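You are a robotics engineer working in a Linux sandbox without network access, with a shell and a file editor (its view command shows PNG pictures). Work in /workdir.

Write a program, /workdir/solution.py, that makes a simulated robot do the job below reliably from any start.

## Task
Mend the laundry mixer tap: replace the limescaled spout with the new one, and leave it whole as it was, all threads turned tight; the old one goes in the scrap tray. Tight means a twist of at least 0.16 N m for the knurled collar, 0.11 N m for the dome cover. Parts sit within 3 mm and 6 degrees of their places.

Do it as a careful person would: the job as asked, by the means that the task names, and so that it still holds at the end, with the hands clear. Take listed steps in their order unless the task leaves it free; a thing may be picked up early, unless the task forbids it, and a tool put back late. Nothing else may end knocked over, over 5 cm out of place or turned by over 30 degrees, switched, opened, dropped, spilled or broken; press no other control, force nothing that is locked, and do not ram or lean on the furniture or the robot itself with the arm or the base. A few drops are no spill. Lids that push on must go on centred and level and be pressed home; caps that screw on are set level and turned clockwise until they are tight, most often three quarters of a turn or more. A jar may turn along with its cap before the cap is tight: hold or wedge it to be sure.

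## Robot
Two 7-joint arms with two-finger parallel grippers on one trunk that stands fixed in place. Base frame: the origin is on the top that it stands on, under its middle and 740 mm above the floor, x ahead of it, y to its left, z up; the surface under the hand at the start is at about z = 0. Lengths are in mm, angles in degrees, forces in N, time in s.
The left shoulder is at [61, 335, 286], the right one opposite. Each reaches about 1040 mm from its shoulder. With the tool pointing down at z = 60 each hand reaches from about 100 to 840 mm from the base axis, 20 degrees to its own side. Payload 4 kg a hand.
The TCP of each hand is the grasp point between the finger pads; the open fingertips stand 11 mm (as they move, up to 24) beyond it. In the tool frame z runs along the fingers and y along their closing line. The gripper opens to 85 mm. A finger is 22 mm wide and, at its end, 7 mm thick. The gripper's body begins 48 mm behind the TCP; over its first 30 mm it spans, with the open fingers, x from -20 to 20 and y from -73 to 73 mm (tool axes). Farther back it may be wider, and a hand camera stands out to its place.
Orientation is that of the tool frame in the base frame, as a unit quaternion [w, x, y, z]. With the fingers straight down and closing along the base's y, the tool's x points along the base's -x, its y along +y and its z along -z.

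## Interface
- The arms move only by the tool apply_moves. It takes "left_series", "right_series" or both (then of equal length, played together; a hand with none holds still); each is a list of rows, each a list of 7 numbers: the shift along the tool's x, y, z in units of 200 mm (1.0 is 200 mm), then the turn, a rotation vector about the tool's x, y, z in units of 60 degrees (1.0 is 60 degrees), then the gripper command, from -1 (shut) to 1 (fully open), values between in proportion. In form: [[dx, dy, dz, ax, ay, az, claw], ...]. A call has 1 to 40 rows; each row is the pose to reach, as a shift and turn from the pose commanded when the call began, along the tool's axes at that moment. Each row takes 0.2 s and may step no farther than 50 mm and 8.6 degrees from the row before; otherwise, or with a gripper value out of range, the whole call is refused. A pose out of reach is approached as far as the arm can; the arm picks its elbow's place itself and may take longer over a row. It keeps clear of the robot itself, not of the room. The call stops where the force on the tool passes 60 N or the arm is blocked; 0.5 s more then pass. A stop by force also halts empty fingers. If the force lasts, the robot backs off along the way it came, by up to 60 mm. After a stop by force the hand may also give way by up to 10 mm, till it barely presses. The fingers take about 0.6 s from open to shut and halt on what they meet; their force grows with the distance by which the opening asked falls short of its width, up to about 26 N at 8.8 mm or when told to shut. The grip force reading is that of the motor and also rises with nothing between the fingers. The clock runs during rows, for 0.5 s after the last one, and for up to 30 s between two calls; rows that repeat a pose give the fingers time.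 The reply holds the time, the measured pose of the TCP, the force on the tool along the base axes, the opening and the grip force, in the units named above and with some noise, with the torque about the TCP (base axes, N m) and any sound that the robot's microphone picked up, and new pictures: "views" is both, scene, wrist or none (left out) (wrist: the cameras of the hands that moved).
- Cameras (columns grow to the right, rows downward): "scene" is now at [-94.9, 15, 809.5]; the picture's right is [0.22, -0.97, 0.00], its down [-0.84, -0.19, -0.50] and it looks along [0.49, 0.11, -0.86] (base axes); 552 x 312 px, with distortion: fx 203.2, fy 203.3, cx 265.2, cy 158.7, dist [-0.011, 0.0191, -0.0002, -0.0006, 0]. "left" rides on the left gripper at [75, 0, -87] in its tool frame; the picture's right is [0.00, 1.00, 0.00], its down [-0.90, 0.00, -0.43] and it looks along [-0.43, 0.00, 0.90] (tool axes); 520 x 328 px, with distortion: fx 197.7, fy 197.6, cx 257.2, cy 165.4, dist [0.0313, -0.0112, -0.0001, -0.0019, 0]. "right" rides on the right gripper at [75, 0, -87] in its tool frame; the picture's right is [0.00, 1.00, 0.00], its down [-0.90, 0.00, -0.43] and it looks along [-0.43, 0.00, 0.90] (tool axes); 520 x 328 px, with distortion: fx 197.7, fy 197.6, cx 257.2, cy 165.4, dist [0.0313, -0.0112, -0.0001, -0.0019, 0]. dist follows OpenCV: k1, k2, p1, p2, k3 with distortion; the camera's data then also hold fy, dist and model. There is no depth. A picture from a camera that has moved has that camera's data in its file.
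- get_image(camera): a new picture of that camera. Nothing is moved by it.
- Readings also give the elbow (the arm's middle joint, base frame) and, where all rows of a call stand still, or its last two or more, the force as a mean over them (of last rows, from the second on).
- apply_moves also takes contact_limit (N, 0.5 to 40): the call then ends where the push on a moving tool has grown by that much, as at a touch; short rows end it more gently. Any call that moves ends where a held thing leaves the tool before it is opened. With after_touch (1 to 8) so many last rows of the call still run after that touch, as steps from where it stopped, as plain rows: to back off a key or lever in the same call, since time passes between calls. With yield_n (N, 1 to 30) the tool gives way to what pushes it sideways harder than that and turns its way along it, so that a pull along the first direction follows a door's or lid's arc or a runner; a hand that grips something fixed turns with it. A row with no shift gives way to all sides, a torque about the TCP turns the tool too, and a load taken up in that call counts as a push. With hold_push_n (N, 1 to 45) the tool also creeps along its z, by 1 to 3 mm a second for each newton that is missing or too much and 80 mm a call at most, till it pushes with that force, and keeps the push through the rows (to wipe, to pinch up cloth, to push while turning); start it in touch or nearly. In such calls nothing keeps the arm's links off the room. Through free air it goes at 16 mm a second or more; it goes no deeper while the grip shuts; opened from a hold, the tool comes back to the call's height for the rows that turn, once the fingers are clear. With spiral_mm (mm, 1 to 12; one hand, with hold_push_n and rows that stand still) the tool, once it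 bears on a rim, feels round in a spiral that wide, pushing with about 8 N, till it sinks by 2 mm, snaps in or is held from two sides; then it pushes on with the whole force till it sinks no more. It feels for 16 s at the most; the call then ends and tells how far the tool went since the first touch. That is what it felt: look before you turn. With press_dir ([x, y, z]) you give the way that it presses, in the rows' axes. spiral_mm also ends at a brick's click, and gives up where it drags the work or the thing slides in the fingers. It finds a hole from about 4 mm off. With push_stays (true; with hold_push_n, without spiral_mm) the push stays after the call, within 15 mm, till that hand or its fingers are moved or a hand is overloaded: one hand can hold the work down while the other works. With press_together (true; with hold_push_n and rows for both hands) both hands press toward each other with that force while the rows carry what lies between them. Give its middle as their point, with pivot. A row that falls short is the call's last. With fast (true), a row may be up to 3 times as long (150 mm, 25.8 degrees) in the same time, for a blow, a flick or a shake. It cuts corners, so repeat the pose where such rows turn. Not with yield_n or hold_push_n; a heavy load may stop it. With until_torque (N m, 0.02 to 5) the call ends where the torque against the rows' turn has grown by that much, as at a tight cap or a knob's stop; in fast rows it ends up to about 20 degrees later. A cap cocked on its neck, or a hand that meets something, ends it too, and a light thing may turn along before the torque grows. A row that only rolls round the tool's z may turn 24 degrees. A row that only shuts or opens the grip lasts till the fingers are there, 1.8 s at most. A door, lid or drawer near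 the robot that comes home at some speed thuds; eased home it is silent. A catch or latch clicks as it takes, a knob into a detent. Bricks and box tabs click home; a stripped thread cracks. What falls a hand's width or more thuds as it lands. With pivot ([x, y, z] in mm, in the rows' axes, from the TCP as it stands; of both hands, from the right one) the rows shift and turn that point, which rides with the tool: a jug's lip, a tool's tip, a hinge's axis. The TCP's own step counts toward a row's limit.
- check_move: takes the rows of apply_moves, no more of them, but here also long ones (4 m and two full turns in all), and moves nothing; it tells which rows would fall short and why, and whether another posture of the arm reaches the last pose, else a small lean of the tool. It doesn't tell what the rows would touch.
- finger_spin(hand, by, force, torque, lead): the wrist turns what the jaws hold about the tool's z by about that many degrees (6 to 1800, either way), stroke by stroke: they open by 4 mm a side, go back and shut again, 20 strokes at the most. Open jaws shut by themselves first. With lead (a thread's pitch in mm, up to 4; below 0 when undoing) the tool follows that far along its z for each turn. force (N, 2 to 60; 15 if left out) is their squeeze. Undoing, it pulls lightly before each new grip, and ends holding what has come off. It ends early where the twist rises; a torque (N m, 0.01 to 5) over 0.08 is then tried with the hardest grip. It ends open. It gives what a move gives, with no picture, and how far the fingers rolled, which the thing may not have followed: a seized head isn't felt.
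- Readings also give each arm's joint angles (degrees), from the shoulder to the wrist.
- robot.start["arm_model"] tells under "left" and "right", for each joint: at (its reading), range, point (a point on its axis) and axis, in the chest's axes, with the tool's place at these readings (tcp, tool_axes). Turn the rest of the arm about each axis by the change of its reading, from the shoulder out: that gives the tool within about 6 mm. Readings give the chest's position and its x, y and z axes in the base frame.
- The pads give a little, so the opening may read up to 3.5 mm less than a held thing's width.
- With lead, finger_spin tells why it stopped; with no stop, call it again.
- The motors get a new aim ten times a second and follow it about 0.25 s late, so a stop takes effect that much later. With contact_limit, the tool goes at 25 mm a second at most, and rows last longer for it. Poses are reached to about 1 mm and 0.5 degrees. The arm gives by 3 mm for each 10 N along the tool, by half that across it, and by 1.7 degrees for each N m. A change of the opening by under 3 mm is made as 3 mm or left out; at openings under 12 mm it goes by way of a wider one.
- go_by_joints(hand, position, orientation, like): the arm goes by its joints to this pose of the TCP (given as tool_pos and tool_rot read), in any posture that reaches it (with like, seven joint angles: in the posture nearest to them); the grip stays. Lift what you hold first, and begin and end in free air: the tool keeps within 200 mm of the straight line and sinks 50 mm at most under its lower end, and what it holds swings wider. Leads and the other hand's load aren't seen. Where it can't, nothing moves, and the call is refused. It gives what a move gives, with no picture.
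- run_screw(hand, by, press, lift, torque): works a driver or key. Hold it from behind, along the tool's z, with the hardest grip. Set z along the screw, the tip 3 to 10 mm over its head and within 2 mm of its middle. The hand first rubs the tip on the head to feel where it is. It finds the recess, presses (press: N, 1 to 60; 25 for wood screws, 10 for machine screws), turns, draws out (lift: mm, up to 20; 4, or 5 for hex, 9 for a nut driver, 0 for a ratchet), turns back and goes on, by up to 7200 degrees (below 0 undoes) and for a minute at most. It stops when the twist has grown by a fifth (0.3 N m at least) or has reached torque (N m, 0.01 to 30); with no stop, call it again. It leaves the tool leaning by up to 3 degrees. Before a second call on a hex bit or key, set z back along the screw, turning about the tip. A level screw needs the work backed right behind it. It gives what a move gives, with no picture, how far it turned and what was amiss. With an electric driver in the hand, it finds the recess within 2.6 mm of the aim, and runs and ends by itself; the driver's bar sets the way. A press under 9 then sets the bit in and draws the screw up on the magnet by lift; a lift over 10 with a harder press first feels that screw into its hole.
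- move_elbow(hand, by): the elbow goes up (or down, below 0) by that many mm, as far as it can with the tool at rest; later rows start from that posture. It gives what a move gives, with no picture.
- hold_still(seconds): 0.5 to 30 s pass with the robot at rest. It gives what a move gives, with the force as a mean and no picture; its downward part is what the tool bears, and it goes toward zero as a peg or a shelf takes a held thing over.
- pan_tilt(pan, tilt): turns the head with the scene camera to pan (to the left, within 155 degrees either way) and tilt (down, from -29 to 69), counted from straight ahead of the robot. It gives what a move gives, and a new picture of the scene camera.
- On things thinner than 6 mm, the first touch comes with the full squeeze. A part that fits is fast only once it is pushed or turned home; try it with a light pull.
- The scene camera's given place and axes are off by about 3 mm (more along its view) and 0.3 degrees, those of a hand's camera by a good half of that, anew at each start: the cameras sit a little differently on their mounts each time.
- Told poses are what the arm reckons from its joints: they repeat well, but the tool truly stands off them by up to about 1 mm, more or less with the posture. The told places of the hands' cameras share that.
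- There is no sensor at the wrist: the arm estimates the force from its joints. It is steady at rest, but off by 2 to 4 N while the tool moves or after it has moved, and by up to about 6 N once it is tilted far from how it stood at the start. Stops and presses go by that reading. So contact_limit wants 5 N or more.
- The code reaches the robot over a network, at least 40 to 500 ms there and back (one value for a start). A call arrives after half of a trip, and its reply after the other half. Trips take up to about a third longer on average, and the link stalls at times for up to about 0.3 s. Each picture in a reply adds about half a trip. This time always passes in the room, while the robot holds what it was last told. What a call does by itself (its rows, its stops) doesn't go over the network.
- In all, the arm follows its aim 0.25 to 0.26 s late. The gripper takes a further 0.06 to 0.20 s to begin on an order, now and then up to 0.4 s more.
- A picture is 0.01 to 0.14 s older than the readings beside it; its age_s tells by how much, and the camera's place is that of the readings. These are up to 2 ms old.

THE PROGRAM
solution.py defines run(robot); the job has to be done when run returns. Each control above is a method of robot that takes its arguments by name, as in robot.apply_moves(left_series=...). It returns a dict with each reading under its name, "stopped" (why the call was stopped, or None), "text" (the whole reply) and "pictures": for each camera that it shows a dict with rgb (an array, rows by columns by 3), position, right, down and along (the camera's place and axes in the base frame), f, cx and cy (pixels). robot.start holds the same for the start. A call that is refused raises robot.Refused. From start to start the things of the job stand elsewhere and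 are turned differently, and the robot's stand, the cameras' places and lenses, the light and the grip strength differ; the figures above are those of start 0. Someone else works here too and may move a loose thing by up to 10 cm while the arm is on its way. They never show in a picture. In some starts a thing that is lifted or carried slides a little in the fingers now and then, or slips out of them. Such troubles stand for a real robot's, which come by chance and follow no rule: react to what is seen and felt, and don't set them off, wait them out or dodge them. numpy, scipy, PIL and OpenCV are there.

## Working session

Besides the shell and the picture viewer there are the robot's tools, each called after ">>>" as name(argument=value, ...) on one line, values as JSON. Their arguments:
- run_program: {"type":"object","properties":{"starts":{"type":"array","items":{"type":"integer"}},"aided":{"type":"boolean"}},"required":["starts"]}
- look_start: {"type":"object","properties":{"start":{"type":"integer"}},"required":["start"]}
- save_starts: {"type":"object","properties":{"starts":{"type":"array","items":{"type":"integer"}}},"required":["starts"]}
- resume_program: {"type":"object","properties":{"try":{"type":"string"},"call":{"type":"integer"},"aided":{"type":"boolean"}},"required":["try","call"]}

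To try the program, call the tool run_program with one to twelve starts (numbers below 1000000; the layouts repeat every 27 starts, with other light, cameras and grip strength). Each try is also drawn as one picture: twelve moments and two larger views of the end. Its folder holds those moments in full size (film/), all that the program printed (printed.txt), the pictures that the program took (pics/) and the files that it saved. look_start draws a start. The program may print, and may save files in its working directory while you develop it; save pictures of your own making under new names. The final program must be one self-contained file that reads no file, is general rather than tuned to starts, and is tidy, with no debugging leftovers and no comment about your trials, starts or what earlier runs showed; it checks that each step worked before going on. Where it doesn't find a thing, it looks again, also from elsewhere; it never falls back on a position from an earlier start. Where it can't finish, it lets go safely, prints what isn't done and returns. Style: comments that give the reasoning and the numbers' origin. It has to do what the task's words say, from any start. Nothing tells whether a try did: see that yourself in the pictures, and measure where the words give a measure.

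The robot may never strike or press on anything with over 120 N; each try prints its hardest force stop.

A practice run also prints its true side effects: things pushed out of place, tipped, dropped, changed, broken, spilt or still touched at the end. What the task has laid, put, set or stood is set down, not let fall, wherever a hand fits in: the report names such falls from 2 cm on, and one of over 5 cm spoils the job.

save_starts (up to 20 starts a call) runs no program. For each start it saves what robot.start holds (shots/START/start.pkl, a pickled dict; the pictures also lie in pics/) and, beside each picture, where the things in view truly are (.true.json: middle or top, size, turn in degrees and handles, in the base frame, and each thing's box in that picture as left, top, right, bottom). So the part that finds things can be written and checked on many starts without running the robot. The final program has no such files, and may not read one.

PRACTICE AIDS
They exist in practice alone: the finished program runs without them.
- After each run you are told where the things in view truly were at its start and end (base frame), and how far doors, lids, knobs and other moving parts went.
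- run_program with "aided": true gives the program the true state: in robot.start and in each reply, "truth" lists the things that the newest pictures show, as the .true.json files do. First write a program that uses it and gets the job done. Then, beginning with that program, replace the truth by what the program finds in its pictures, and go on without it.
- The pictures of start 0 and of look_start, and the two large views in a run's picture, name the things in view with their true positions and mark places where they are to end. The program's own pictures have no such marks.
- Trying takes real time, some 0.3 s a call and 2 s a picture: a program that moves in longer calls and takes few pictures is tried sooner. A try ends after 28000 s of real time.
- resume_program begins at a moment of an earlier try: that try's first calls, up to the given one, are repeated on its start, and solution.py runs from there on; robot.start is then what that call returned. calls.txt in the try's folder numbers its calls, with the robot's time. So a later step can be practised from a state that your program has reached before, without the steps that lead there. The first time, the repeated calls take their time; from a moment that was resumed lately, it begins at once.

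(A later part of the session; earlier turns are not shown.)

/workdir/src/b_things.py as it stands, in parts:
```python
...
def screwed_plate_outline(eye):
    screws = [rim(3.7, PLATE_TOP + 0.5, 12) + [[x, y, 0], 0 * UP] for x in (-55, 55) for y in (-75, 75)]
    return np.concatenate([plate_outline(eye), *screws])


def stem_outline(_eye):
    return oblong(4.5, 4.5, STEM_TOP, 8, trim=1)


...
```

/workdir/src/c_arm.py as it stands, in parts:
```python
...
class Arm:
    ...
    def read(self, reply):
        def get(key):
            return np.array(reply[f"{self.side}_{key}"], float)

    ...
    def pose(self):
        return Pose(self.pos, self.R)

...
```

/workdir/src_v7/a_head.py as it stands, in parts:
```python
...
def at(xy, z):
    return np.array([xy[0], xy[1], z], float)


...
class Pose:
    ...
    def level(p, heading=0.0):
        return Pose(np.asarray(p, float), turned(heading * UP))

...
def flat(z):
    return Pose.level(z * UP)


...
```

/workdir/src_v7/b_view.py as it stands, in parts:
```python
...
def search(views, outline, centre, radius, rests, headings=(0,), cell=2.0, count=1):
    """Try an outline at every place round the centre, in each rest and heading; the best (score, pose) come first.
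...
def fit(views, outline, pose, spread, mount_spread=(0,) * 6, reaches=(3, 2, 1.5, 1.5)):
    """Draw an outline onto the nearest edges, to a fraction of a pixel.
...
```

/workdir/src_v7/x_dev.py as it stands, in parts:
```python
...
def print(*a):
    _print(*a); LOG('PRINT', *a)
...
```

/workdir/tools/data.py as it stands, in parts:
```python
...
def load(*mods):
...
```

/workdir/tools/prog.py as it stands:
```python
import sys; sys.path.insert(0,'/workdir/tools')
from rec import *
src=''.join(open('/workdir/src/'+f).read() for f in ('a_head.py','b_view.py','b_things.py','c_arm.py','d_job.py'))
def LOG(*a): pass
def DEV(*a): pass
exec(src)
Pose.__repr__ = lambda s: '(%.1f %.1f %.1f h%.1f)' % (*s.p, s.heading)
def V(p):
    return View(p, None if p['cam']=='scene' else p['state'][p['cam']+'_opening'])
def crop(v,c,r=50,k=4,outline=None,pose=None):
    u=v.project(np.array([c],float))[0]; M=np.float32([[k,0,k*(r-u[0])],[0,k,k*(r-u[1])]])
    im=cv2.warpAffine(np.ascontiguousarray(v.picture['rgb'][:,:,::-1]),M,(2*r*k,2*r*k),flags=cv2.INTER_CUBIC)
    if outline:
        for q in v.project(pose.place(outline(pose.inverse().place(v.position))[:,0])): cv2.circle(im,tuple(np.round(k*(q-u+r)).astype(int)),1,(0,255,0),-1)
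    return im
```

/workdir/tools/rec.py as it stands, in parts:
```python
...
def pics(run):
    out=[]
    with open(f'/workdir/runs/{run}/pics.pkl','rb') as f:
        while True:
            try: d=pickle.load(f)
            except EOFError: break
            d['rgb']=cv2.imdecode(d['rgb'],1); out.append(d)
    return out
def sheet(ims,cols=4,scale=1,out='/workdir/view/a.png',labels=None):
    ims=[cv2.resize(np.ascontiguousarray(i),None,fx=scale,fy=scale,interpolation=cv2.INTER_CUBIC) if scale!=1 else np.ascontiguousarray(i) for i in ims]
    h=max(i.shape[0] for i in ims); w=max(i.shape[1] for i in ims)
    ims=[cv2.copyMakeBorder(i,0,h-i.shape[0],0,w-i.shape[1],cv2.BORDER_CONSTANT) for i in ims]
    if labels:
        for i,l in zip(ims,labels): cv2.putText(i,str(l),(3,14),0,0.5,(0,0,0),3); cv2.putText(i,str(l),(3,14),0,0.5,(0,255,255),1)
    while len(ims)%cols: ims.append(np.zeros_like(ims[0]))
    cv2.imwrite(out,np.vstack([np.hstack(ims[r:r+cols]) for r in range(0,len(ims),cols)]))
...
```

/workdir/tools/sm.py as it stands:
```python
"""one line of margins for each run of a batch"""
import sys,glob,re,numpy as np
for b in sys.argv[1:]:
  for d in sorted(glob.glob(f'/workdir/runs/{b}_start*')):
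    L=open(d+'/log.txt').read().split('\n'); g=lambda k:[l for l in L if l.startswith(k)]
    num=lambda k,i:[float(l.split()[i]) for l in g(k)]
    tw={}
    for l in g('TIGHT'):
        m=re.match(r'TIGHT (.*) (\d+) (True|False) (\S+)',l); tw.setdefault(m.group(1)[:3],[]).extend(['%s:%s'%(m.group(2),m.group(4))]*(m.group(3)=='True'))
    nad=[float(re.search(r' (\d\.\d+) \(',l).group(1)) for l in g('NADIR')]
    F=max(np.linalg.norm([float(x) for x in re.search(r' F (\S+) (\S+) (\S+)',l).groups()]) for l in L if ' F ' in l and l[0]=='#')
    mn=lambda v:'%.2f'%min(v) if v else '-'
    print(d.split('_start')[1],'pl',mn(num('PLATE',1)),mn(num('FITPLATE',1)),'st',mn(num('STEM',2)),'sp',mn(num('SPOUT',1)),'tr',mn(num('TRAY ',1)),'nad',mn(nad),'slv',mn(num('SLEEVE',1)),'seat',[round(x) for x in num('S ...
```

>>> run_program(starts=[148,149,150,151,152,153,154,155,156,157,158,159], aided=true)

```text
start 148: the program ran to its end; ended at 823 s after 435 calls; force stops 0; side effects: none; picture: runs/038_start148/film.png
truly, at the start (base frame, mm): new spout middle [273.0, -266.0, 59.0], turned -61.0 degrees; glide ring middle [369.0, 0.0, 134.0], turned -90.0 degrees; knurled collar middle [370.0, 0.0, 145.0], turned -90.0 degrees; dome cover middle [370.0, 0.0, 160.0], turned -90.0 degrees; tap handle middle [332.0, 0.0, 190.0], turned -90.0 degrees; limescaled spout middle [291.0, 0.0, 117.0], turned -90.0 degrees; mixer scrap top [318.0, 281.0, 4.0], turned -97.0 degrees; leaflet middle [647.0, -128.0, 133.0], turned -98.0 degrees; spout stand middle [282.0, -261.0, 24.0], turned -61.0 degrees; scrap tray middle [318.0, 281.0, 14.0], turned -97.0 degrees
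truly, at the end (base frame, mm): new spout middle [292.0, 0.0, 118.0], turned -91.0 degrees; glide ring middle [371.0, 0.0, 135.0], turned -62.0 degrees; knurled collar middle [370.0, 0.0, 145.0], turned 29.0 degrees; dome cover middle [370.0, 0.0, 160.0], turned 28.0 degrees; tap handle middle [332.0, 0.0, 190.0], turned -90.0 degrees; limescaled spout middle [321.0, 288.0, 31.0], turned -96.0 degrees; mixer scrap top [318.0, 281.0, 4.0], turned -97.0 degrees; scrap tray middle [318.0, 281.0, 14.0], turned -97.0 degrees; spout stand middle [282.0, -261.0, 24.0], turned -61.0 degrees
The tap is mended.

start 149: the program ran to its end; ended at 3887 s after 1771 calls; force stops 0; side effects: mixer collar on the floor; picture: runs/038_start149/film.png
truly, at the start (base frame, mm): new spout middle [320.0, -278.0, 59.0], turned -59.0 degrees; glide ring middle [369.0, 0.0, 134.0], turned -90.0 degrees; knurled collar middle [370.0, 0.0, 145.0], turned -90.0 degrees; dome cover middle [370.0, 0.0, 160.0], turned -90.0 degrees; tap handle middle [332.0, 0.0, 190.0], turned -90.0 degrees; limescaled spout middle [291.0, 0.0, 117.0], turned -90.0 degrees; mixer scrap top [296.0, 319.0, 4.0], turned -72.0 degrees; spout stand middle [329.0, -273.0, 24.0], turned -59.0 degrees
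truly, at the end (base frame, mm): new spout middle [320.0, -278.0, 59.0], turned -59.0 degrees; glide ring middle [369.0, 0.0, 135.0], turned -88.0 degrees; dome cover middle [620.0, 180.0, 9.0], turned -14.0 degrees; tap handle middle [480.0, 164.0, 20.0], turned -126.0 degrees; limescaled spout middle [292.0, -2.0, 117.0], turned -88.0 degrees; mixer scrap top [296.0, 319.0, 4.0], turned -72.0 degrees; scrap tray middle [296.0, 319.0, 14.0], turned -72.0 degrees; spout stand middle [329.0, -273.0, 24.0], turned -59.0 degrees
collar: it slipped out of the fingers
collar: cannot find it
collar: cannot find it
collar: cannot find it
collar: cannot find it
collar: cannot find it
collar: cannot find it
collar: cannot find it
collar: cannot find it
collar: cannot find it
Not done: take off the collar; take off the glide ring; put the old spout in the tray; fit the new spout; put back the glide ring; put back the collar; put back the dome cover; set the spout straight and put back the handle

start 150: the program ran to its end; ended at 854 s after 512 calls; force stops 0; side effects: none; picture: runs/038_start150/film.png
truly, at the start (base frame, mm): new spout middle [222.0, -115.0, 59.0], turned -89.0 degrees; glide ring middle [269.0, 50.0, 134.0], turned -90.0 degrees; knurled collar middle [270.0, 50.0, 145.0], turned -90.0 degrees; dome cover middle [270.0, 50.0, 160.0], turned -90.0 degrees; tap handle middle [232.0, 50.0, 190.0], turned -90.0 degrees; limescaled spout middle [191.0, 50.0, 117.0], turned -90.0 degrees; mixer scrap top [306.0, 315.0, 4.0], turned -117.0 degrees; leaflet middle [485.0, -173.0, 133.0], turned -87.0 degrees; scrap tray middle [306.0, 315.0, 14.0], turned -117.0 degrees
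truly, at the end (base frame, mm): new spout middle [192.0, 50.0, 118.0], turned -91.0 degrees; glide ring middle [271.0, 50.0, 135.0], turned -31.0 degrees; knurled collar middle [270.0, 50.0, 145.0], turned 20.0 degrees; dome cover middle [270.0, 50.0, 160.0], turned -30.0 degrees; tap handle middle [232.0, 50.0, 190.0], turned -91.0 degrees; limescaled spout middle [307.0, 310.0, 31.0], turned 63.0 degrees; mixer scrap top [306.0, 315.0, 4.0], turned -117.0 degrees; scrap tray middle [306.0, 315.0, 14.0], turned -117.0 degrees
The tap is mended.

start 151: the program ran to its end; ended at 829 s after 447 calls; force stops 0; side effects: none; picture: runs/038_start151/film.png
truly, at the start (base frame, mm): new spout middle [298.0, -248.0, 59.0], turned -110.0 degrees; glide ring middle [419.0, -50.0, 134.0], turned -90.0 degrees; knurled collar middle [420.0, -50.0, 145.0], turned -90.0 degrees; dome cover middle [420.0, -50.0, 160.0], turned -90.0 degrees; tap handle middle [382.0, -50.0, 190.0], turned -90.0 degrees; limescaled spout middle [341.0, -50.0, 117.0], turned -90.0 degrees; mixer scrap top [328.0, 240.0, 4.0], turned -96.0 degrees; scrap tray middle [328.0, 240.0, 14.0], turned -96.0 degrees; spout stand middle [308.0, -252.0, 24.0], turned -110.0 degrees
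truly, at the end (base frame, mm): new spout middle [342.0, -50.0, 117.0], turned -90.0 degrees; glide ring middle [420.0, -50.0, 135.0], turned -91.0 degrees; knurled collar middle [420.0, -50.0, 145.0], turned 29.0 degrees; dome cover middle [420.0, -50.0, 160.0], turned -47.0 degrees; tap handle middle [382.0, -50.0, 190.0], turned -91.0 degrees; limescaled spout middle [330.0, 235.0, 31.0], turned -96.0 degrees; mixer scrap top [328.0, 240.0, 4.0], turned -96.0 degrees; spout stand middle [308.0, -252.0, 24.0], turned -110.0 degrees
The tap is mended.

start 152: the program ran to its end; ended at 853 s after 428 calls; force stops 0; side effects: none; picture: runs/038_start152/film.png
truly, at the start (base frame, mm): new spout middle [227.0, -397.0, 59.0], turned -80.0 degrees; glide ring middle [369.0, -150.0, 134.0], turned -90.0 degrees; knurled collar middle [370.0, -150.0, 145.0], turned -90.0 degrees; dome cover middle [370.0, -150.0, 160.0], turned -90.0 degrees; tap handle middle [332.0, -150.0, 190.0], turned -90.0 degrees; limescaled spout middle [291.0, -150.0, 117.0], turned -90.0 degrees; mixer scrap top [216.0, 121.0, 4.0], turned -103.0 degrees; leaflet middle [559.0, -488.0, 133.0], turned -84.0 degrees; spout stand middle [237.0, -395.0, 24.0], turned -80.0 degrees
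truly, at the end (base frame, mm): new spout middle [292.0, -150.0, 118.0], turned -90.0 degrees; glide ring middle [370.0, -150.0, 135.0], turned -91.0 degrees; knurled collar middle [370.0, -150.0, 145.0], turned -58.0 degrees; dome cover middle [370.0, -150.0, 160.0], turned 30.0 degrees; tap handle middle [332.0, -150.0, 190.0], turned -90.0 degrees; limescaled spout middle [216.0, 119.0, 31.0], turned -105.0 degrees; mixer scrap top [216.0, 121.0, 4.0], turned -103.0 degrees; spout stand middle [237.0, -395.0, 24.0], turned -80.0 degrees; leaflet middle [559.0, -488.0, 133.0], turned -84.0 degrees
The tap is mended.

start 153: the program ran to its end; ended at 884 s after 430 calls; force stops 0; side effects: none; picture: runs/038_start153/film.png
truly, at the start (base frame, mm): new spout middle [223.0, -171.0, 59.0], turned -86.0 degrees; glide ring middle [319.0, 50.0, 134.0], turned -90.0 degrees; knurled collar middle [320.0, 50.0, 145.0], turned -90.0 degrees; dome cover middle [320.0, 50.0, 160.0], turned -90.0 degrees; tap handle middle [282.0, 50.0, 190.0], turned -90.0 degrees; limescaled spout middle [241.0, 50.0, 117.0], turned -90.0 degrees; mixer scrap top [308.0, 365.0, 4.0], turned -114.0 degrees; leaflet middle [520.0, -219.0, 133.0], turned -107.0 degrees; spout stand middle [234.0, -170.0, 24.0], turned -86.0 degrees; scrap tray middle [308.0, 365.0, 14.0], turned -114.0 degrees
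truly, at the end (base frame, mm): new spout middle [242.0, 50.0, 118.0], turned -91.0 degrees; glide ring middle [321.0, 50.0, 135.0], turned -31.0 degrees; knurled collar middle [320.0, 50.0, 145.0], turned 58.0 degrees; dome cover middle [320.0, 50.0, 160.0], turned 13.0 degrees; tap handle middle [282.0, 49.0, 190.0], turned -89.0 degrees; limescaled spout middle [308.0, 366.0, 31.0], turned 66.0 degrees; mixer scrap top [308.0, 365.0, 4.0], turned -114.0 degrees; scrap tray middle [308.0, 365.0, 14.0], turned -114.0 degrees
The tap is mended.

start 154: the program ran to its end; ended at 743 s after 426 calls; force stops 0; side effects: none; picture: runs/038_start154/film.png
truly, at the start (base frame, mm): new spout middle [344.0, -291.0, 59.0], turned -89.0 degrees; glide ring middle [369.0, -100.0, 134.0], turned -90.0 degrees; knurled collar middle [370.0, -100.0, 145.0], turned -90.0 degrees; dome cover middle [370.0, -100.0, 160.0], turned -90.0 degrees; tap handle middle [332.0, -100.0, 190.0], turned -90.0 degrees; limescaled spout middle [291.0, -100.0, 117.0], turned -90.0 degrees; mixer scrap top [264.0, 123.0, 4.0], turned -77.0 degrees; scrap tray middle [264.0, 123.0, 14.0], turned -77.0 degrees
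truly, at the end (base frame, mm): new spout middle [292.0, -101.0, 118.0], turned -90.0 degrees; glide ring middle [370.0, -100.0, 135.0], turned -90.0 degrees; knurled collar middle [370.0, -100.0, 145.0], turned -30.0 degrees; dome cover middle [370.0, -100.0, 160.0], turned -89.0 degrees; tap handle middle [332.0, -100.0, 190.0], turned -90.0 degrees; limescaled spout middle [267.0, 121.0, 31.0], turned -78.0 degrees; mixer scrap top [264.0, 123.0, 4.0], turned -77.0 degrees; spout stand middle [355.0, -290.0, 24.0], turned -89.0 degrees
The tap is mended.

start 155: the program ran to its end; ended at 1821 s after 935 calls; force stops 0; side effects: none; picture: runs/038_start155/film.png
truly, at the start (base frame, mm): new spout middle [336.0, -310.0, 59.0], turned -71.0 degrees; glide ring middle [319.0, -50.0, 134.0], turned -90.0 degrees; knurled collar middle [320.0, -50.0, 145.0], turned -90.0 degrees; dome cover middle [320.0, -50.0, 160.0], turned -90.0 degrees; tap handle middle [282.0, -50.0, 190.0], turned -90.0 degrees; limescaled spout middle [241.0, -50.0, 117.0], turned -90.0 degrees; mixer scrap top [339.0, 237.0, 4.0], turned -72.0 degrees; scrap tray middle [339.0, 237.0, 14.0], turned -72.0 degrees
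truly, at the end (base frame, mm): new spout middle [242.0, -51.0, 118.0], turned -90.0 degrees; glide ring middle [320.0, -50.0, 134.0], turned -150.0 degrees; knurled collar middle [320.0, -50.0, 145.0], turned -93.0 degrees; dome cover middle [320.0, -50.0, 160.0], turned 118.0 degrees; tap handle middle [282.0, -50.0, 190.0], turned -90.0 degrees; limescaled spout middle [338.0, 234.0, 31.0], turned -72.0 degrees; mixer scrap top [339.0, 237.0, 4.0], turned -72.0 degrees; spout stand middle [346.0, -307.0, 24.0], turned -71.0 degrees
collar: it does not come off its thread
collar: it does not come off its thread
collar: it does not come off its thread
collar: it does not come off its thread
collar: it slipped out of the fingers
The tap is mended.

start 156: the program ran to its end; ended at 916 s after 502 calls; force stops 0; side effects: none; picture: runs/038_start156/film.png
truly, at the start (base frame, mm): new spout middle [239.0, -275.0, 59.0], turned -72.0 degrees; glide ring middle [419.0, -50.0, 134.0], turned -90.0 degrees; knurled collar middle [420.0, -50.0, 145.0], turned -90.0 degrees; dome cover middle [420.0, -50.0, 160.0], turned -90.0 degrees; tap handle middle [382.0, -50.0, 190.0], turned -90.0 degrees; limescaled spout middle [341.0, -50.0, 117.0], turned -90.0 degrees; mixer scrap top [512.0, 244.0, 4.0], turned -82.0 degrees
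truly, at the end (base frame, mm): new spout middle [342.0, -50.0, 118.0], turned -90.0 degrees; glide ring middle [421.0, -50.0, 135.0], turned 149.0 degrees; knurled collar middle [420.0, -50.0, 145.0], turned -37.0 degrees; dome cover middle [420.0, -50.0, 160.0], turned 23.0 degrees; tap handle middle [382.0, -50.0, 190.0], turned -90.0 degrees; limescaled spout middle [513.0, 247.0, 31.0], turned -84.0 degrees; mixer scrap top [512.0, 244.0, 4.0], turned -82.0 degrees; spout stand middle [249.0, -272.0, 24.0], turned -72.0 degrees
The tap is mended.

start 157: the program ran to its end; ended at 849 s after 452 calls; force stops 0; side effects: none; picture: runs/038_start157/film.png
truly, at the start (base frame, mm): new spout middle [406.0, -376.0, 59.0], turned -83.0 degrees; glide ring middle [369.0, -100.0, 134.0], turned -90.0 degrees; knurled collar middle [370.0, -100.0, 145.0], turned -90.0 degrees; dome cover middle [370.0, -100.0, 160.0], turned -90.0 degrees; tap handle middle [332.0, -100.0, 190.0], turned -90.0 degrees; limescaled spout middle [291.0, -100.0, 117.0], turned -90.0 degrees; mixer scrap top [241.0, 127.0, 4.0], turned -104.0 degrees; spout stand middle [417.0, -375.0, 24.0], turned -83.0 degrees
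truly, at the end (base frame, mm): new spout middle [292.0, -100.0, 118.0], turned -90.0 degrees; glide ring middle [370.0, -100.0, 135.0], turned -152.0 degrees; knurled collar middle [370.0, -100.0, 145.0], turned 6.0 degrees; dome cover middle [370.0, -100.0, 160.0], turned -30.0 degrees; tap handle middle [332.0, -100.0, 190.0], turned -90.0 degrees; limescaled spout middle [244.0, 128.0, 31.0], turned -105.0 degrees; mixer scrap top [241.0, 127.0, 4.0], turned -104.0 degrees; spout stand middle [417.0, -375.0, 24.0], turned -83.0 degrees
The tap is mended.

start 158: the program ran to its end; ended at 823 s after 442 calls; force stops 0; side effects: none; picture: runs/038_start158/film.png
truly, at the start (base frame, mm): new spout middle [295.0, -303.0, 59.0], turned -67.0 degrees; glide ring middle [419.0, -50.0, 134.0], turned -90.0 degrees; knurled collar middle [420.0, -50.0, 145.0], turned -90.0 degrees; dome cover middle [420.0, -50.0, 160.0], turned -90.0 degrees; tap handle middle [382.0, -50.0, 190.0], turned -90.0 degrees; limescaled spout middle [341.0, -50.0, 117.0], turned -90.0 degrees; mixer scrap top [505.0, 261.0, 4.0], turned -97.0 degrees; spout stand middle [305.0, -298.0, 24.0], turned -67.0 degrees
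truly, at the end (base frame, mm): new spout middle [342.0, -50.0, 118.0], turned -90.0 degrees; glide ring middle [420.0, -51.0, 135.0], turned 160.0 degrees; knurled collar middle [420.0, -50.0, 145.0], turned 38.0 degrees; dome cover middle [420.0, -50.0, 160.0], turned 27.0 degrees; tap handle middle [382.0, -50.0, 190.0], turned -90.0 degrees; limescaled spout middle [507.0, 257.0, 31.0], turned -96.0 degrees; mixer scrap top [505.0, 261.0, 4.0], turned -97.0 degrees; spout stand middle [305.0, -298.0, 24.0], turned -67.0 degrees
The tap is mended.

start 159: the program ran to its end; ended at 1229 s after 585 calls; force stops 0; side effects: none; picture: runs/038_start159/film.png
truly, at the start (base frame, mm): new spout middle [246.0, -183.0, 59.0], turned -95.0 degrees; glide ring middle [419.0, 50.0, 134.0], turned -90.0 degrees; knurled collar middle [420.0, 50.0, 145.0], turned -90.0 degrees; dome cover middle [420.0, 50.0, 160.0], turned -90.0 degrees; tap handle middle [382.0, 50.0, 190.0], turned -90.0 degrees; limescaled spout middle [341.0, 50.0, 117.0], turned -90.0 degrees; mixer scrap top [292.0, 286.0, 4.0], turned -106.0 degrees; spout stand middle [256.0, -184.0, 24.0], turned -95.0 degrees; leaflet middle [673.0, -157.0, 133.0], turned -93.0 degrees
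truly, at the end (base frame, mm): new spout middle [341.0, 50.0, 117.0], turned -90.0 degrees; glide ring middle [420.0, 50.0, 135.0], turned -90.0 degrees; knurled collar middle [420.0, 50.0, 146.0], turned -21.0 degrees; dome cover middle [420.0, 50.0, 161.0], turned -99.0 degrees; tap handle middle [382.0, 49.0, 190.0], turned -89.0 degrees; limescaled spout middle [289.0, 283.0, 31.0], turned -105.0 degrees; mixer scrap top [292.0, 286.0, 4.0], turned -106.0 degrees; scrap tray middle [292.0, 286.0, 14.0], turned -106.0 degrees
glide ring: it no longer lies where it was
dome cover: it does not come free
The tap is mended.
```

```bash
cd /workdir; python tools/sm.py 038
```

```text
148 pl 0.62 0.82 st 0.96 sp 0.68 tr 0.72 nad 0.72 slv 0.80 seat [-1, 0, 1, 0, 1] tw 8:0.72 9:0.68 / 5:0.71 6:0.61 turn [-0.5] F23 | 
149 pl 0.63 0.80 st 0.94 sp 0.65 tr 0.99 nad - slv - seat [] tw  turn [] F7 | collar: it slipped out of the fingers; collar: cannot find it; collar: cannot find it; collar: cannot find it; collar: cannot find it; collar: cannot find it; collar: cannot find it; collar: cannot fi
150 pl 0.57 0.82 st 0.96 sp 0.69 tr 0.72 nad 0.64 slv 0.82 seat [-1, 1, 0, 1, 1] tw 8:0.65 9:0.57 / 5:0.46 6:0.58 turn [0.0] F23 | 
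151 pl 0.60 0.84 st 0.97 sp 0.62 tr 0.72 nad 0.72 slv 0.82 seat [0, 1, 0, 0, 1] tw 8:0.34 9:0.77 / 6:0.65 7:0.72 turn [-1.5, 0.0] F19 | 
152 pl 0.57 0.83 st 0.97 sp 0.60 tr 0.68 nad 0.54 slv 0.81 seat [-2, 1, 0, 1, 10, 7] tw 0:0.0 8:0.32 9:0.75 / 6:0.54 7:0.6 turn [-1.5, 0.0] F27 | 
153 pl 0.63 0.83 st 0.96 sp 0.63 tr 0.72 nad 0.74 slv 0.76 seat [0, 1, 0, 1, 1] tw 9:0.67 10:0.63 / 6:0.63 7:0.6 turn [-1.0, -0.5] F25 | 
154 pl 0.63 0.83 st 0.96 sp 0.62 tr 0.64 nad 0.77 slv 0.86 seat [-1, 0, 0, 1, 1] tw 8:0.89 9:0.45 / 5:0.7 6:0.43 turn [-2.5, 0.0] F26 | 
155 pl 0.63 0.44 st 0.59 sp 0.54 tr 0.65 nad 0.70 slv 0.74 seat [1, 4, 8, 6, 18, 2] tw 0:0.18 9:0.48 10:0.56 / 5:0.06 6:0.73 7:0.37 turn [-1.0, 2.0, 2.0, 2.0, 1.5] F21 | collar: it does not come off its thread; collar: it does not come off its thread; collar: it does not come off its thread; collar: it does not come off its thread; collar: it slipped out of the finger
156 pl 0.65 0.84 st 0.96 sp 0.77 tr 0.71 nad 0.68 slv 0.78 seat [-1, 1, 0, 1, 1] tw 6:0.01 9:0.53 10:0.61 / 2:-0.08 6:0.44 7:0.73 turn [0.0] F24 | 
157 pl 0.57 0.83 st 0.96 sp 0.57 tr 0.68 nad 0.71 slv 0.83 seat [-1, 1, 0, 0, 0] tw 8:0.06 9:0.78 10:0.61 / 5:0.5 6:0.66 turn [-1.5, 0.0] F25 | 
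158 pl 0.62 0.82 st 0.96 sp 0.65 tr 0.72 nad 0.69 slv 0.80 seat [0, 0, 1, 1, 1] tw 8:0.54 9:0.56 / 5:1.01 6:0.74 turn [-1.0, 0.0] F21 | 
159 pl 0.61 0.82 st 0.96 sp 0.52 tr 0.75 nad 0.03 slv 0.78 seat [0, 1, 0, 10, 10, 10, 2, 1] tw 8:0.77 9:0.93 / 3:0.16 7:0.81 8:0.34 turn [1.5, 0.0] F22 | glide ring: it no longer lies where it was; dome cover: it does not come free
```

```bash
cd /workdir; cat > tools/at <<'E'
#!/bin/bash
# tools/at RUN PATTERN before after [width]: the log round the first match
n=$(grep -n -m1 "$2" /workdir/runs/$1/log.txt | cut -d: -f1); sed -n "$((n-$3)),$((n+$4))p" /workdir/runs/$1/log.txt | sed -E 's/ J [-0-9 ]*/ /; s/ \((left|right) hand\): the force on the tool changed by as much as was asked.*/ force/; s/; the commanded pose.*//' | cut -c1-${5:-170}
E
chmod +x tools/at; tools/at 038_start149 "PRINT collar" 6 1 230; tools/rv 038_start149 | head -8; echo; tools/ev 038_start155 | head -24
```

```text
#143 t298 l move<unscrew<take_off<remove p 369.5 -0.1 166.5 h -107.5 tl 0.2 0.1 F -1.0 2.0 0.4 Mz -0.15 w 61.2 g 0 
#144 t300 l jaws<grasp<unscrew<take_off p 369.9 -0.2 166.5 h -107.2 tl 0.2 0.1 F -1.6 1.3 0.7 Mz -0.18 w 46.1 g 29 
#145 t303 l move<unscrew<take_off<remove p 369.6 -0.2 166.7 h 12.9 tl 0.1 -0.2 F -0.5 2.0 0.5 Mz -0.08 w 46.1 g 29 
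#146 t304 l move<unscrew<take_off<remove p 369.5 -0.2 168.6 h 12.7 tl 0.1 -0.2 F -0.8 2.1 -1.0 Mz -0.07 w 46.1 g 30 
#147 t308 l move<lift<take_off<remove p 369.8 0.2 232.9 h 12.7 tl 0.1 -0.2 F 0.7 1.0 -0.9 Mz -0.18 w 46.1 g 30 
#148 t310 l move<go<travel<lay_down p 476.1 162.2 232.8 h 4.6 tl -0.2 -0.5 F -0.3 2.2 0.4 Mz -0.04 w 0.0 g 22 heard: thud stopped in row 8 (left hand): the held thing left the tool
PRINT collar: it slipped out of the fingers
TROUBLE collar Lost('it slipped out of the fingers')
LAID handle 1 (520 138 0 h150)
LAID dome cover -0 (619 179 0 h-120)
>>> collar Lost('it slipped out of the fingers')
SIGHT collar 170 0.36 (378 8 50 h45) t0 | 0.29 (422 90 50 h0) t0 | 0.27 (434 93 0 h45) t0 | 0.24 (400 15 62 h176) t40
SIGHT collar 50 0.24 (423 -6 50 h-0) t0 | 0.24 (425 -33 50 h135) t0 | 0.22 (330 60 50 h45) t0 | 0.21 (326 0 0 h135) t0
SIGHT collar 170 0.25 (426 90 50 h-90) t0 | 0.24 (435 89 0 h0) t0 | 0.22 (314 90 50 h135) t0 | 0.22 (424 83 35 h90) t3
SIGHT collar 170 0.37 (382 3 61 h-8) t45 | 0.26 (315 36 50 h-90) t0 | 0.24 (330 -74 0 h90) t0 | 0.22 (340 -51 50 h0) t0
SIGHT collar 170 0.32 (629 182 17 h-0) t5 | 0.28 (815 361 0 h135) t0 | 0.25 (505 123 11 h-88) t28 | 0.23 (815 362 10 h176) t27

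TRUE dome cover (320.0 -50.0 151.0 h-180.0)
TRUE tap handle (320.0 -50.0 170.5 h-180.0)
TRUE new spout (409.8 -284.6 20.0 h-161.0)
TRUE mixer scrap (339.0 237.0 0.0 h-162.0)
PLATE 0.63 (320.0 -50.0 0.0 h0.0)
FITPLATE 0.8 (319.9 -48.9 0.0 h-0.1) [ 1.05  1.49 -4.6  -0.07  0.11  0.05]
TAP 0.67 (319.9 -48.9 0.0 h179.9)
TRAY 0.98 (343.9 239.1 0.0 h18.0)
SPOUT 0.54 (412.4 -283.9 20.0 h-160.0)
SPOUT 0.79 (412.9 -281.0 20.0 h-160.0)
WORKER left
LAID handle 1.2 (489.8 1.1 0.0 h120.0)
FITPLATE 0.44 (322.0 -46.0 0.0 h179.8) [-0.52  0.82 -1.28 -0.07 -0.07 -0.04]
STEM left 0.59 (323.0 -51.5 0.0 h179.9) [ 0.33 -1.41  0.    0.    0.    0.  ]
LAID dome cover 5.4 (562.9 98.5 0.0 h-120.0)
PRINT collar: it does not come off its thread
TROUBLE collar Trouble('it does not come off its thread')
PRINT collar: it does not come off its thread
TROUBLE collar Trouble('it does not come off its thread')
PRINT collar: it does not come off its thread
TROUBLE collar Trouble('it does not come off its thread')
PRINT collar: it does not come off its thread
TROUBLE collar Trouble('it does not come off its thread')
LAID collar 0.2 (572.9 198.5 0.0 h-90.0)
```

View /workdir/runs/038_start149/film.png

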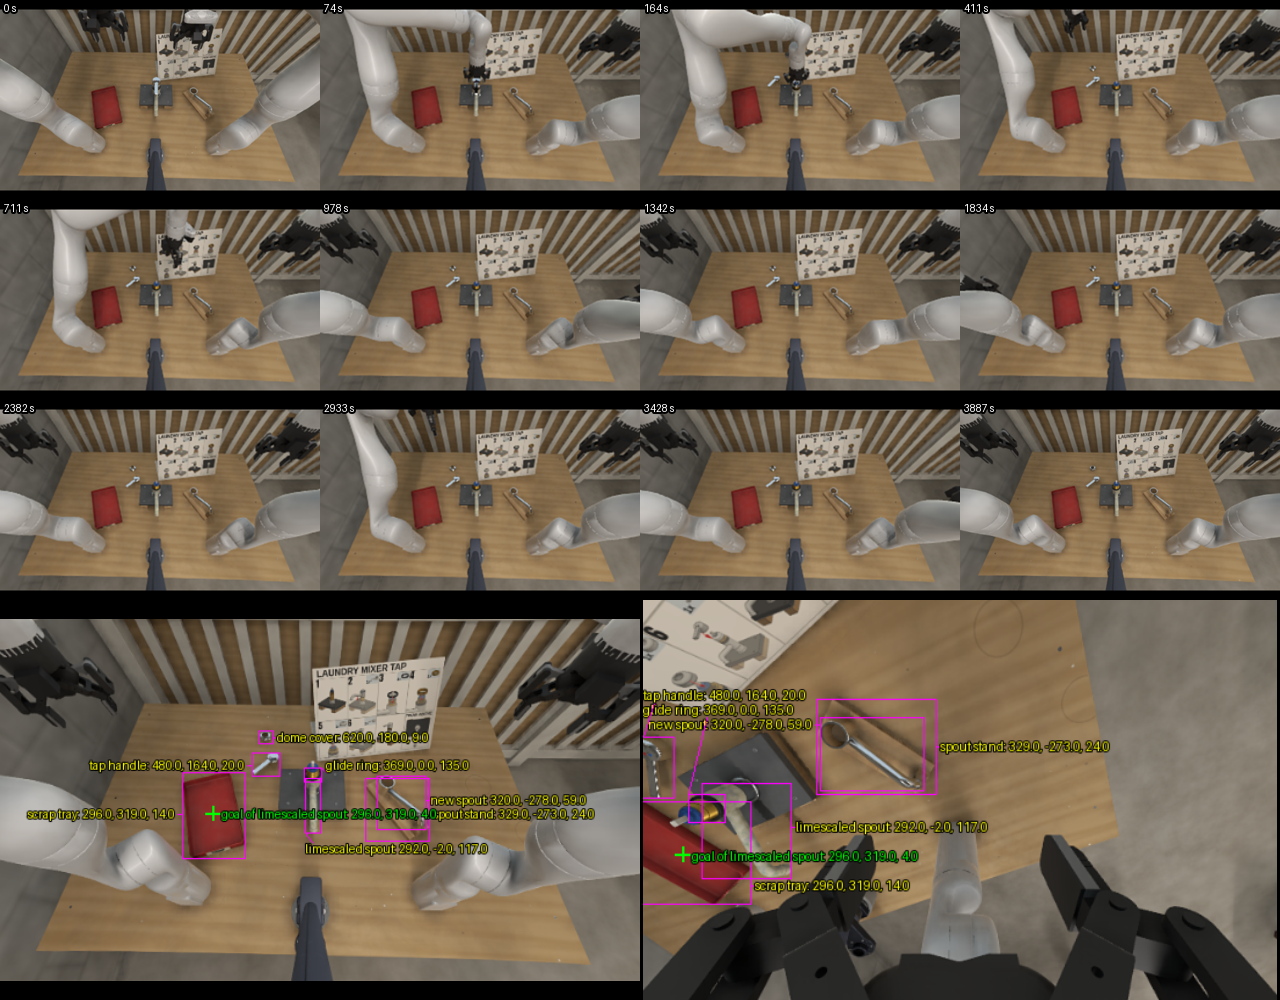

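```bash
cd /workdir; grep "pic\|circle<sight" runs/038_start155/log.txt | head -24 | sed -E 's/ J [-0-9 ]*/ /' | cut -c1-220; cat > /tmp/v.py <<'E'
exec(open('/workdir/tools/prog.py').read())
P=[p for p in pics('038_start155') if 'sight_stem' in p['where']][:3]
tap=Pose.level([320,-50,0],180)
ims=[]
for p in P:
    v=V(p); v.mount=np.array([1.05,1.49,-4.6,-0.07,0.11,0.05]); print(p['n'],p.get('age_s'))
    ims.append(crop(v,[320,-50,120],r=85,k=3,outline=lambda e:np.concatenate([screwed_plate_outline(e),stem_outline(e)]),pose=tap))
sheet(ims,3)
E
python /tmp/v.py
```

```text
#7 pic scene overviews<survey<insist
#9 pic right look<circle<survey<insist
#11 pic right look<circle<survey<insist
#14 pic right look<circle<survey<insist
#18 pic right look<circle<survey<insist
#21 pic right look<circle<surround<hunt
#23 pic right look<circle<surround<hunt
#25 pic right look<circle<surround<hunt
#47 t111 l lift_elbow<travel<circle<sight_stem p 394.8 -43.4 260.4 h -176.0 tl 0.0 0.0 F 0.4 0.0 0.1 Mz 0.20 w 85.1 g 0 left hand out of reach, approached as far as the arm can: row 1
#48 pic left look<circle<sight_stem<take_off
#50 pic left look<circle<sight_stem<take_off
#52 pic left look<circle<sight_stem<take_off
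#563 pic left look<scrap<insist
#564 pic scene overviews<scrap<insist
#574 pic left look<circle<surround<hunt
#576 pic left look<circle<surround<hunt
#578 pic left look<circle<surround<hunt
#586 pic right look<circle<sight_stem<plan_spout
#588 pic right look<circle<sight_stem<plan_spout
#590 t1221 r lift_elbow<travel<circle<sight_stem p 395.4 -67.1 260.9 h 167.3 tl 0.1 0.2 F -0.6 0.0 1.9 Mz -0.21 w 85.1 g 0 right hand out of reach, approached as far as the arm can: row 1
#591 pic right look<circle<sight_stem<plan_spout
#595 pic right look<look_at<take_spout<fit_spout
#597 pic right look<look_at<take_spout<fit_spout
#607 pic right look<held_spout<fit_spout<insist
48 0.031
50 0.031
52 0.051
```

View /workdir/view/a.png

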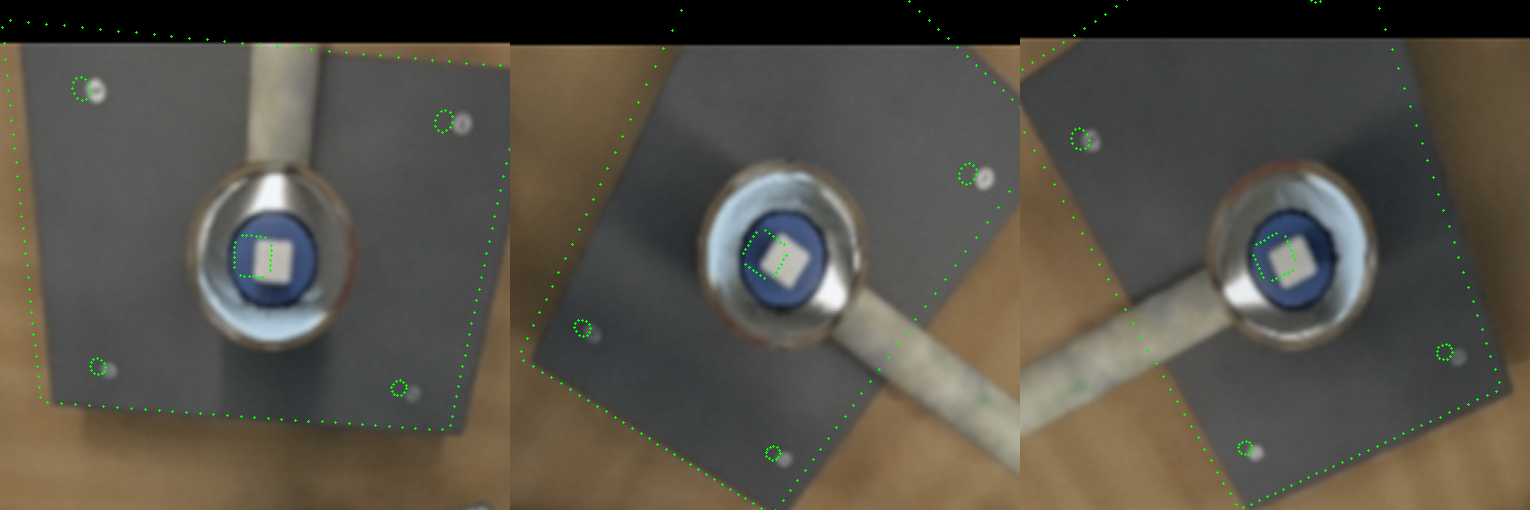

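```bash
cd /workdir; echo FITPLATE; cat runs/0[23]*/log.txt | grep "^FITPLATE" | awk '{print $2}' | sort -n | uniq -c | head -8 | tr '\n' ' '; echo; echo STEM; cat runs/0[23]*/log.txt | grep "^STEM" | awk '{print $3}' | sort -n | uniq -c | head -8 | tr '\n' ' '; echo
cat > /tmp/cal.py <<'E'
exec(open('/workdir/tools/prog.py').read())
import re,os,pickle
if not os.path.exists('/tmp/cal.pkl'):
    S=[]
    for d in sorted(glob.glob('/workdir/runs/03[678]_start*')+glob.glob('/workdir/runs/031_start*')):
        run=d.split('/')[-1]; L=open(d+'/log.txt').read()
        q=[float(x) for x in re.search(r'TRUE dome cover \((\S+) (\S+) (\S+) h(\S+)\)',L).groups()]
        h=float(re.search(r'TRUE tap handle \(.* h(\S+)\)',L).group(1))
        P=pics(run)
        a=[p for p in P if 'circle<survey' in p['where']][:4]; b=[p for p in P if 'sight_stem' in p['where']]
        S+=[(run,'survey',q,h,a)]+[(run,'stem',q,h,b[k:k+3]) for k in range(0,min(6,len(b)),3)]
    pickle.dump(S,open('/tmp/cal.pkl','wb'))
S=pickle.load(open('/tmp/cal.pkl','rb'))
rng=np.random.default_rng(0)
def old(views,plate):
    o=screwed_plate_outline
    _, plate = search(views, o, plate.p, 25, [flat(0)], plate.heading + np.arange(-6, 7), cell=1.5)[0]
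    return fit(views, o, plate, [2, 2, 0, 0, 0, 1], [1.5, 1.5, 2.5, 0.2, 0.2, 0.2])
def wide(reaches,sp=2):
    def f(views,plate):
        o=screwed_plate_outline
        _, plate = search(views, o, plate.p, 25, [flat(0)], plate.heading + np.arange(-6, 7), cell=1.5)[0]
        return fit(views, o, plate, [sp, sp, 0, 0, 0, 1], [2, 2, 2.5, 0.2, 0.2, 0.2],reaches)
    return f
for name,f in (('old',old),('w8',wide((8,6,4,3,2,1.5,1.5),4)),('w12',wide((12,9,6,4,3,2,1.5,1.5),4))):
  for size in (0,4):
    rng=np.random.default_rng(0); E=[];SU=[];E2=[];S2=[]
    for run,kind,q,h,ps in S[::2] if size else S:
        a=rng.uniform(0,6.3); m=np.r_[size*np.cos(a),size*np.sin(a),rng.normal(0,size/2),rng.normal(0,size/16,3)]
        views=[V(p) for p in ps]
        for v in views: v.mount=m.copy()
        pl,su,mo=f(views,Pose.level([q[0]+rng.normal(0,3),q[1]+rng.normal(0,3),0],h))
        E.append(np.hypot(pl.p[0]-q[0],pl.p[1]-q[1])); SU.append(su)
        if kind=='stem':
            for v in views: v.mount=m+mo
            _, tap = search(views, stem_outline, at(q,0), 6, [flat(0)], [h], cell=0.75)[0]
            tap, su, _ = fit(views, stem_outline, tap, [1, 1, 0, 0, 0, 0], [1, 1, 0, 0, 0, 0]); E2.append(np.hypot(tap.p[0]-q[0],tap.p[1]-q[1])); S2.append(su)
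    print(name,size,len(E),'err',np.round(np.percentile(E,[50,90,100]),1),'sup',np.round(np.percentile(SU,[0,10,50]),2),'stem err',np.round(np.percentile(E2,[50,90,100]),1),np.round(np.percentile(S2,[0,10,50]),2),flush=True)
E
timeout 560 python /tmp/cal.py
```

```text
FITPLATE
      1 0.44       1 0.54       1 0.63       1 0.66       1 0.71       2 0.72       1 0.73       2 0.75 
STEM
      1 0.36       1 0.37       1 0.46       1 0.48       2 0.49       5 0.5       5 0.52       7 0.53 
old 0 132 err [0.9 1.5 4.4] sup [0.44 0.8  0.83] stem err [0.6 1.3 3.7] [0.58 0.95 0.97]
old 4 66 err [ 1.1  4.6 10.4] sup [0.36 0.42 0.81] stem err [0.7 4.4 5.8] [0.55 0.6  0.96]
w8 0 132 err [0.9 1.5 3.3] sup [0.58 0.8  0.83] stem err [0.6 1.2 1.9] [0.94 0.95 0.97]
w8 4 66 err [0.8 1.5 2.3] sup [0.77 0.8  0.83] stem err [0.7 1.1 1.7] [0.94 0.95 0.97]
w12 0 132 err [0.9 1.6 4.4] sup [0.44 0.8  0.83] stem err [0.6 1.2 1.9] [0.94 0.95 0.97]
w12 4 66 err [0.8 1.5 2.3] sup [0.68 0.79 0.83] stem err [0.7 1.1 1.7] [0.94 0.95 0.97]
```

```bash
cd /workdir; grep "^STEM" runs/02[89]*/log.txt runs/03*/log.txt | awk '$3<0.9{print}' | cut -c1-120; grep "^FITPLATE" runs/02[89]*/log.txt runs/03*/log.txt | awk '$2<0.75{print}' | cut -c1-140
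python - <<'E'
s=open('/tmp/cal.py').read()
s=s.replace("(('old',old),('w8',wide((8,6,4,3,2,1.5,1.5),4)),('w12',wide((12,9,6,4,3,2,1.5,1.5),4)))","(('w88',wide((8,8,8,6,4,3,2,1.5,1.5),4)),('w10',wide((10,10,8,6,5,4,3,2,1.5,1.5),4)))").replace("for size in (0,4)","for size in (0,5)")
s=s.replace("        if kind=='stem':","        if su<0.75: print(run,kind,round(su,2),np.round(mo,1),np.round(m,1))\n        if kind=='stem':")
open('/tmp/cal.py','w').write(s)
E
timeout 560 python /tmp/cal.py
```

```text
runs/034_start13/log.txt:STEM right 0.55 (366.6 -2.5 0.0 h179.9) [-0.76 -0.13  0.    0.    0.    0.  ]
runs/034_start14/log.txt:STEM right 0.54 (366.8 -3.4 0.0 h-179.8) [-0.62 -0.11  0.    0.    0.    0.  ]
runs/034_start14/log.txt:STEM right 0.48 (366.2 -3.5 0.0 h-179.8) [-0.34  0.07  0.    0.    0.    0.  ]
runs/034_start14/log.txt:STEM right 0.52 (367.1 -3.3 0.0 h-179.8) [-0.33 -0.23  0.    0.    0.    0.  ]
runs/034_start14/log.txt:STEM right 0.46 (366.5 -3.5 0.0 h-179.8) [-0.05 -0.29  0.    0.    0.    0.  ]
runs/034_start14/log.txt:STEM right 0.5 (366.8 -3.4 0.0 h-179.8) [-0.23 -0.37  0.    0.    0.    0.  ]
runs/034_start14/log.txt:STEM right 0.49 (366.4 -3.5 0.0 h-179.8) [-0.28 -0.11  0.    0.    0.    0.  ]
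runs/034_start14/log.txt:STEM right 0.56 (366.6 -3.5 0.0 h-179.8) [-0.45 -0.08  0.    0.    0.    0.  ]
runs/034_start14/log.txt:STEM left 0.59 (366.2 -3.5 0.0 h-179.8) [-0.55  0.34  0.    0.    0.    0.  ]
runs/034_start16/log.txt:STEM right 0.53 (416.5 -52.8 0.0 h-179.9) [-0.63  0.76  0.    0.    0.    0.  ]
runs/034_start16/log.txt:STEM right 0.5 (416.0 -52.5 0.0 h-179.9) [-0.47  0.53  0.    0.    0.    0.  ]
runs/034_start16/log.txt:STEM right 0.56 (416.3 -52.5 0.0 h-179.9) [-0.37  0.17  0.    0.    0.    0.  ]
runs/034_start19/log.txt:STEM right 0.52 (366.1 -104.0 0.0 h179.8) [-0.79  0.5   0.    0.    0.    0.  ]
runs/034_start19/log.txt:STEM right 0.5 (365.7 -103.6 0.0 h179.8) [-0.31 -0.21  0.    0.    0.    0.  ]
runs/034_start19/log.txt:STEM right 0.55 (365.9 -103.6 0.0 h179.8) [-0.34 -0.01  0.    0.    0.    0.  ]
runs/034_start19/log.txt:STEM right 0.52 (365.6 -103.4 0.0 h179.8) [-0.36 -0.06  0.    0.    0.    0.  ]
runs/034_start19/log.txt:STEM right 0.54 (366.2 -103.4 0.0 h179.8) [-0.28  0.23  0.    0.    0.    0.  ]
runs/034_start19/log.txt:STEM right 0.53 (365.6 -103.7 0.0 h179.8) [-0.49 -0.11  0.    0.    0.    0.  ]
runs/034_start19/log.txt:STEM right 0.53 (366.0 -103.5 0.0 h179.8) [-0.35  0.08  0.    0.    0.    0.  ]
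runs/034_start19/log.txt:STEM right 0.49 (365.6 -103.5 0.0 h179.8) [-0.21  0.06  0.    0.    0.    0.  ]
runs/034_start19/log.txt:STEM right 0.52 (365.9 -103.7 0.0 h179.8) [-0.19 -0.09  0.    0.    0.    0.  ]
runs/034_start19/log.txt:STEM right 0.5 (365.7 -103.5 0.0 h179.8) [-0.31 -0.05  0.    0.    0.    0.  ]
runs/034_start19/log.txt:STEM right 0.53 (365.7 -103.3 0.0 h179.8) [-0.08 -0.05  0.    0.    0.    0.  ]
runs/034_start19/log.txt:STEM right 0.53 (365.6 -103.6 0.0 h179.8) [-0.43  0.18  0.    0.    0.    0.  ]
runs/034_start19/log.txt:STEM right 0.52 (365.7 -103.6 0.0 h179.8) [-0.09  0.25  0.    0.    0.    0.  ]
runs/034_start19/log.txt:STEM right 0.53 (365.5 -103.6 0.0 h179.8) [-0.23  0.14  0.    0.    0.    0.  ]
runs/034_start19/log.txt:STEM right 0.58 (365.9 -103.5 0.0 h179.8) [-0.02  0.3   0.    0.    0.    0.  ]
runs/034_start19/log.txt:STEM left 0.55 (366.1 -103.1 0.0 h179.8) [0.05 0.18 0.   0.   0.   0.  ]
runs/034_start19/log.txt:STEM left 0.56 (365.6 -103.7 0.0 h179.8) [0.28 0.09 0.   0.   0.   0.  ]
runs/034_start20/log.txt:STEM right 0.53 (315.2 -47.0 0.0 h-179.8) [0.16 0.26 0.   0.   0.   0.  ]
runs/034_start20/log.txt:STEM right 0.5 (315.9 -53.5 0.0 h-179.8) [-0.58 -0.29  0.    0.    0.    0.  ]
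runs/034_start20/log.txt:STEM right 0.57 (316.1 -53.5 0.0 h-179.8) [-0.65  0.    0.    0.    0.    0.  ]
runs/034_start22/log.txt:STEM right 0.57 (366.1 -103.1 0.0 h-179.7) [-0.37  0.19  0.    0.    0.    0.  ]
runs/038_start155/log.txt:STEM left 0.59 (323.0 -51.5 0.0 h179.9) [ 0.33 -1.41  0.    0.    0.    0.  ]
runs/029_start107/log.txt:FITPLATE 0.71 (418.7 -101.7 0.0 h0.1) [ 0.82  0.59 -3.53 -0.01  0.09  0.05]
runs/029_start107/log.txt:FITPLATE 0.72 (419.0 -101.6 0.0 h-179.8) [ 0.27  0.23  0.23  0.02 -0.    0.  ]
runs/038_start155/log.txt:FITPLATE 0.44 (322.0 -46.0 0.0 h179.8) [-0.52  0.82 -1.28 -0.07 -0.07 -0.04]
038_start150 survey 0.43 [-0.1 -3.5  4.7  0.1 -0.  -0. ] [ 0. -0.  0.  0.  0.  0.]
038_start150 stem 0.71 [ 0.9  0.4 -1.8 -0.   0.1  0. ] [-0. -0.  0.  0.  0.  0.]
w88 0 132 err [0.9 1.5 4.6] sup [0.43 0.8  0.83] stem err [0.6 1.2 1.9] [0.94 0.95 0.97]
036_start134 survey 0.42 [ 2.4  1.4  1.5 -0.1  0.1  0. ] [ 3.5  3.6 -1.4 -0.3  1.  -0. ]
038_start150 stem 0.7 [ 3.6  1.5 -0.2 -0.1  0.2  0.1] [-5.  -0.7 -1.   0.2  0.4 -0.3]
w88 5 66 err [ 0.8  1.6 15.8] sup [0.42 0.79 0.83] stem err [0.7 1.2 1.7] [0.94 0.95 0.97]
038_start150 survey 0.43 [-0.  -3.5  4.9  0.1 -0.  -0. ] [ 0. -0.  0.  0.  0.  0.]
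w10 0 132 err [0.9 1.5 4.7] sup [0.43 0.8  0.83] stem err [0.6 1.2 1.9] [0.94 0.95 0.97]
w10 5 66 err [0.8 1.5 2.3] sup [0.77 0.79 0.83] stem err [0.7 1.2 1.7] [0.94 0.95 0.97]
```

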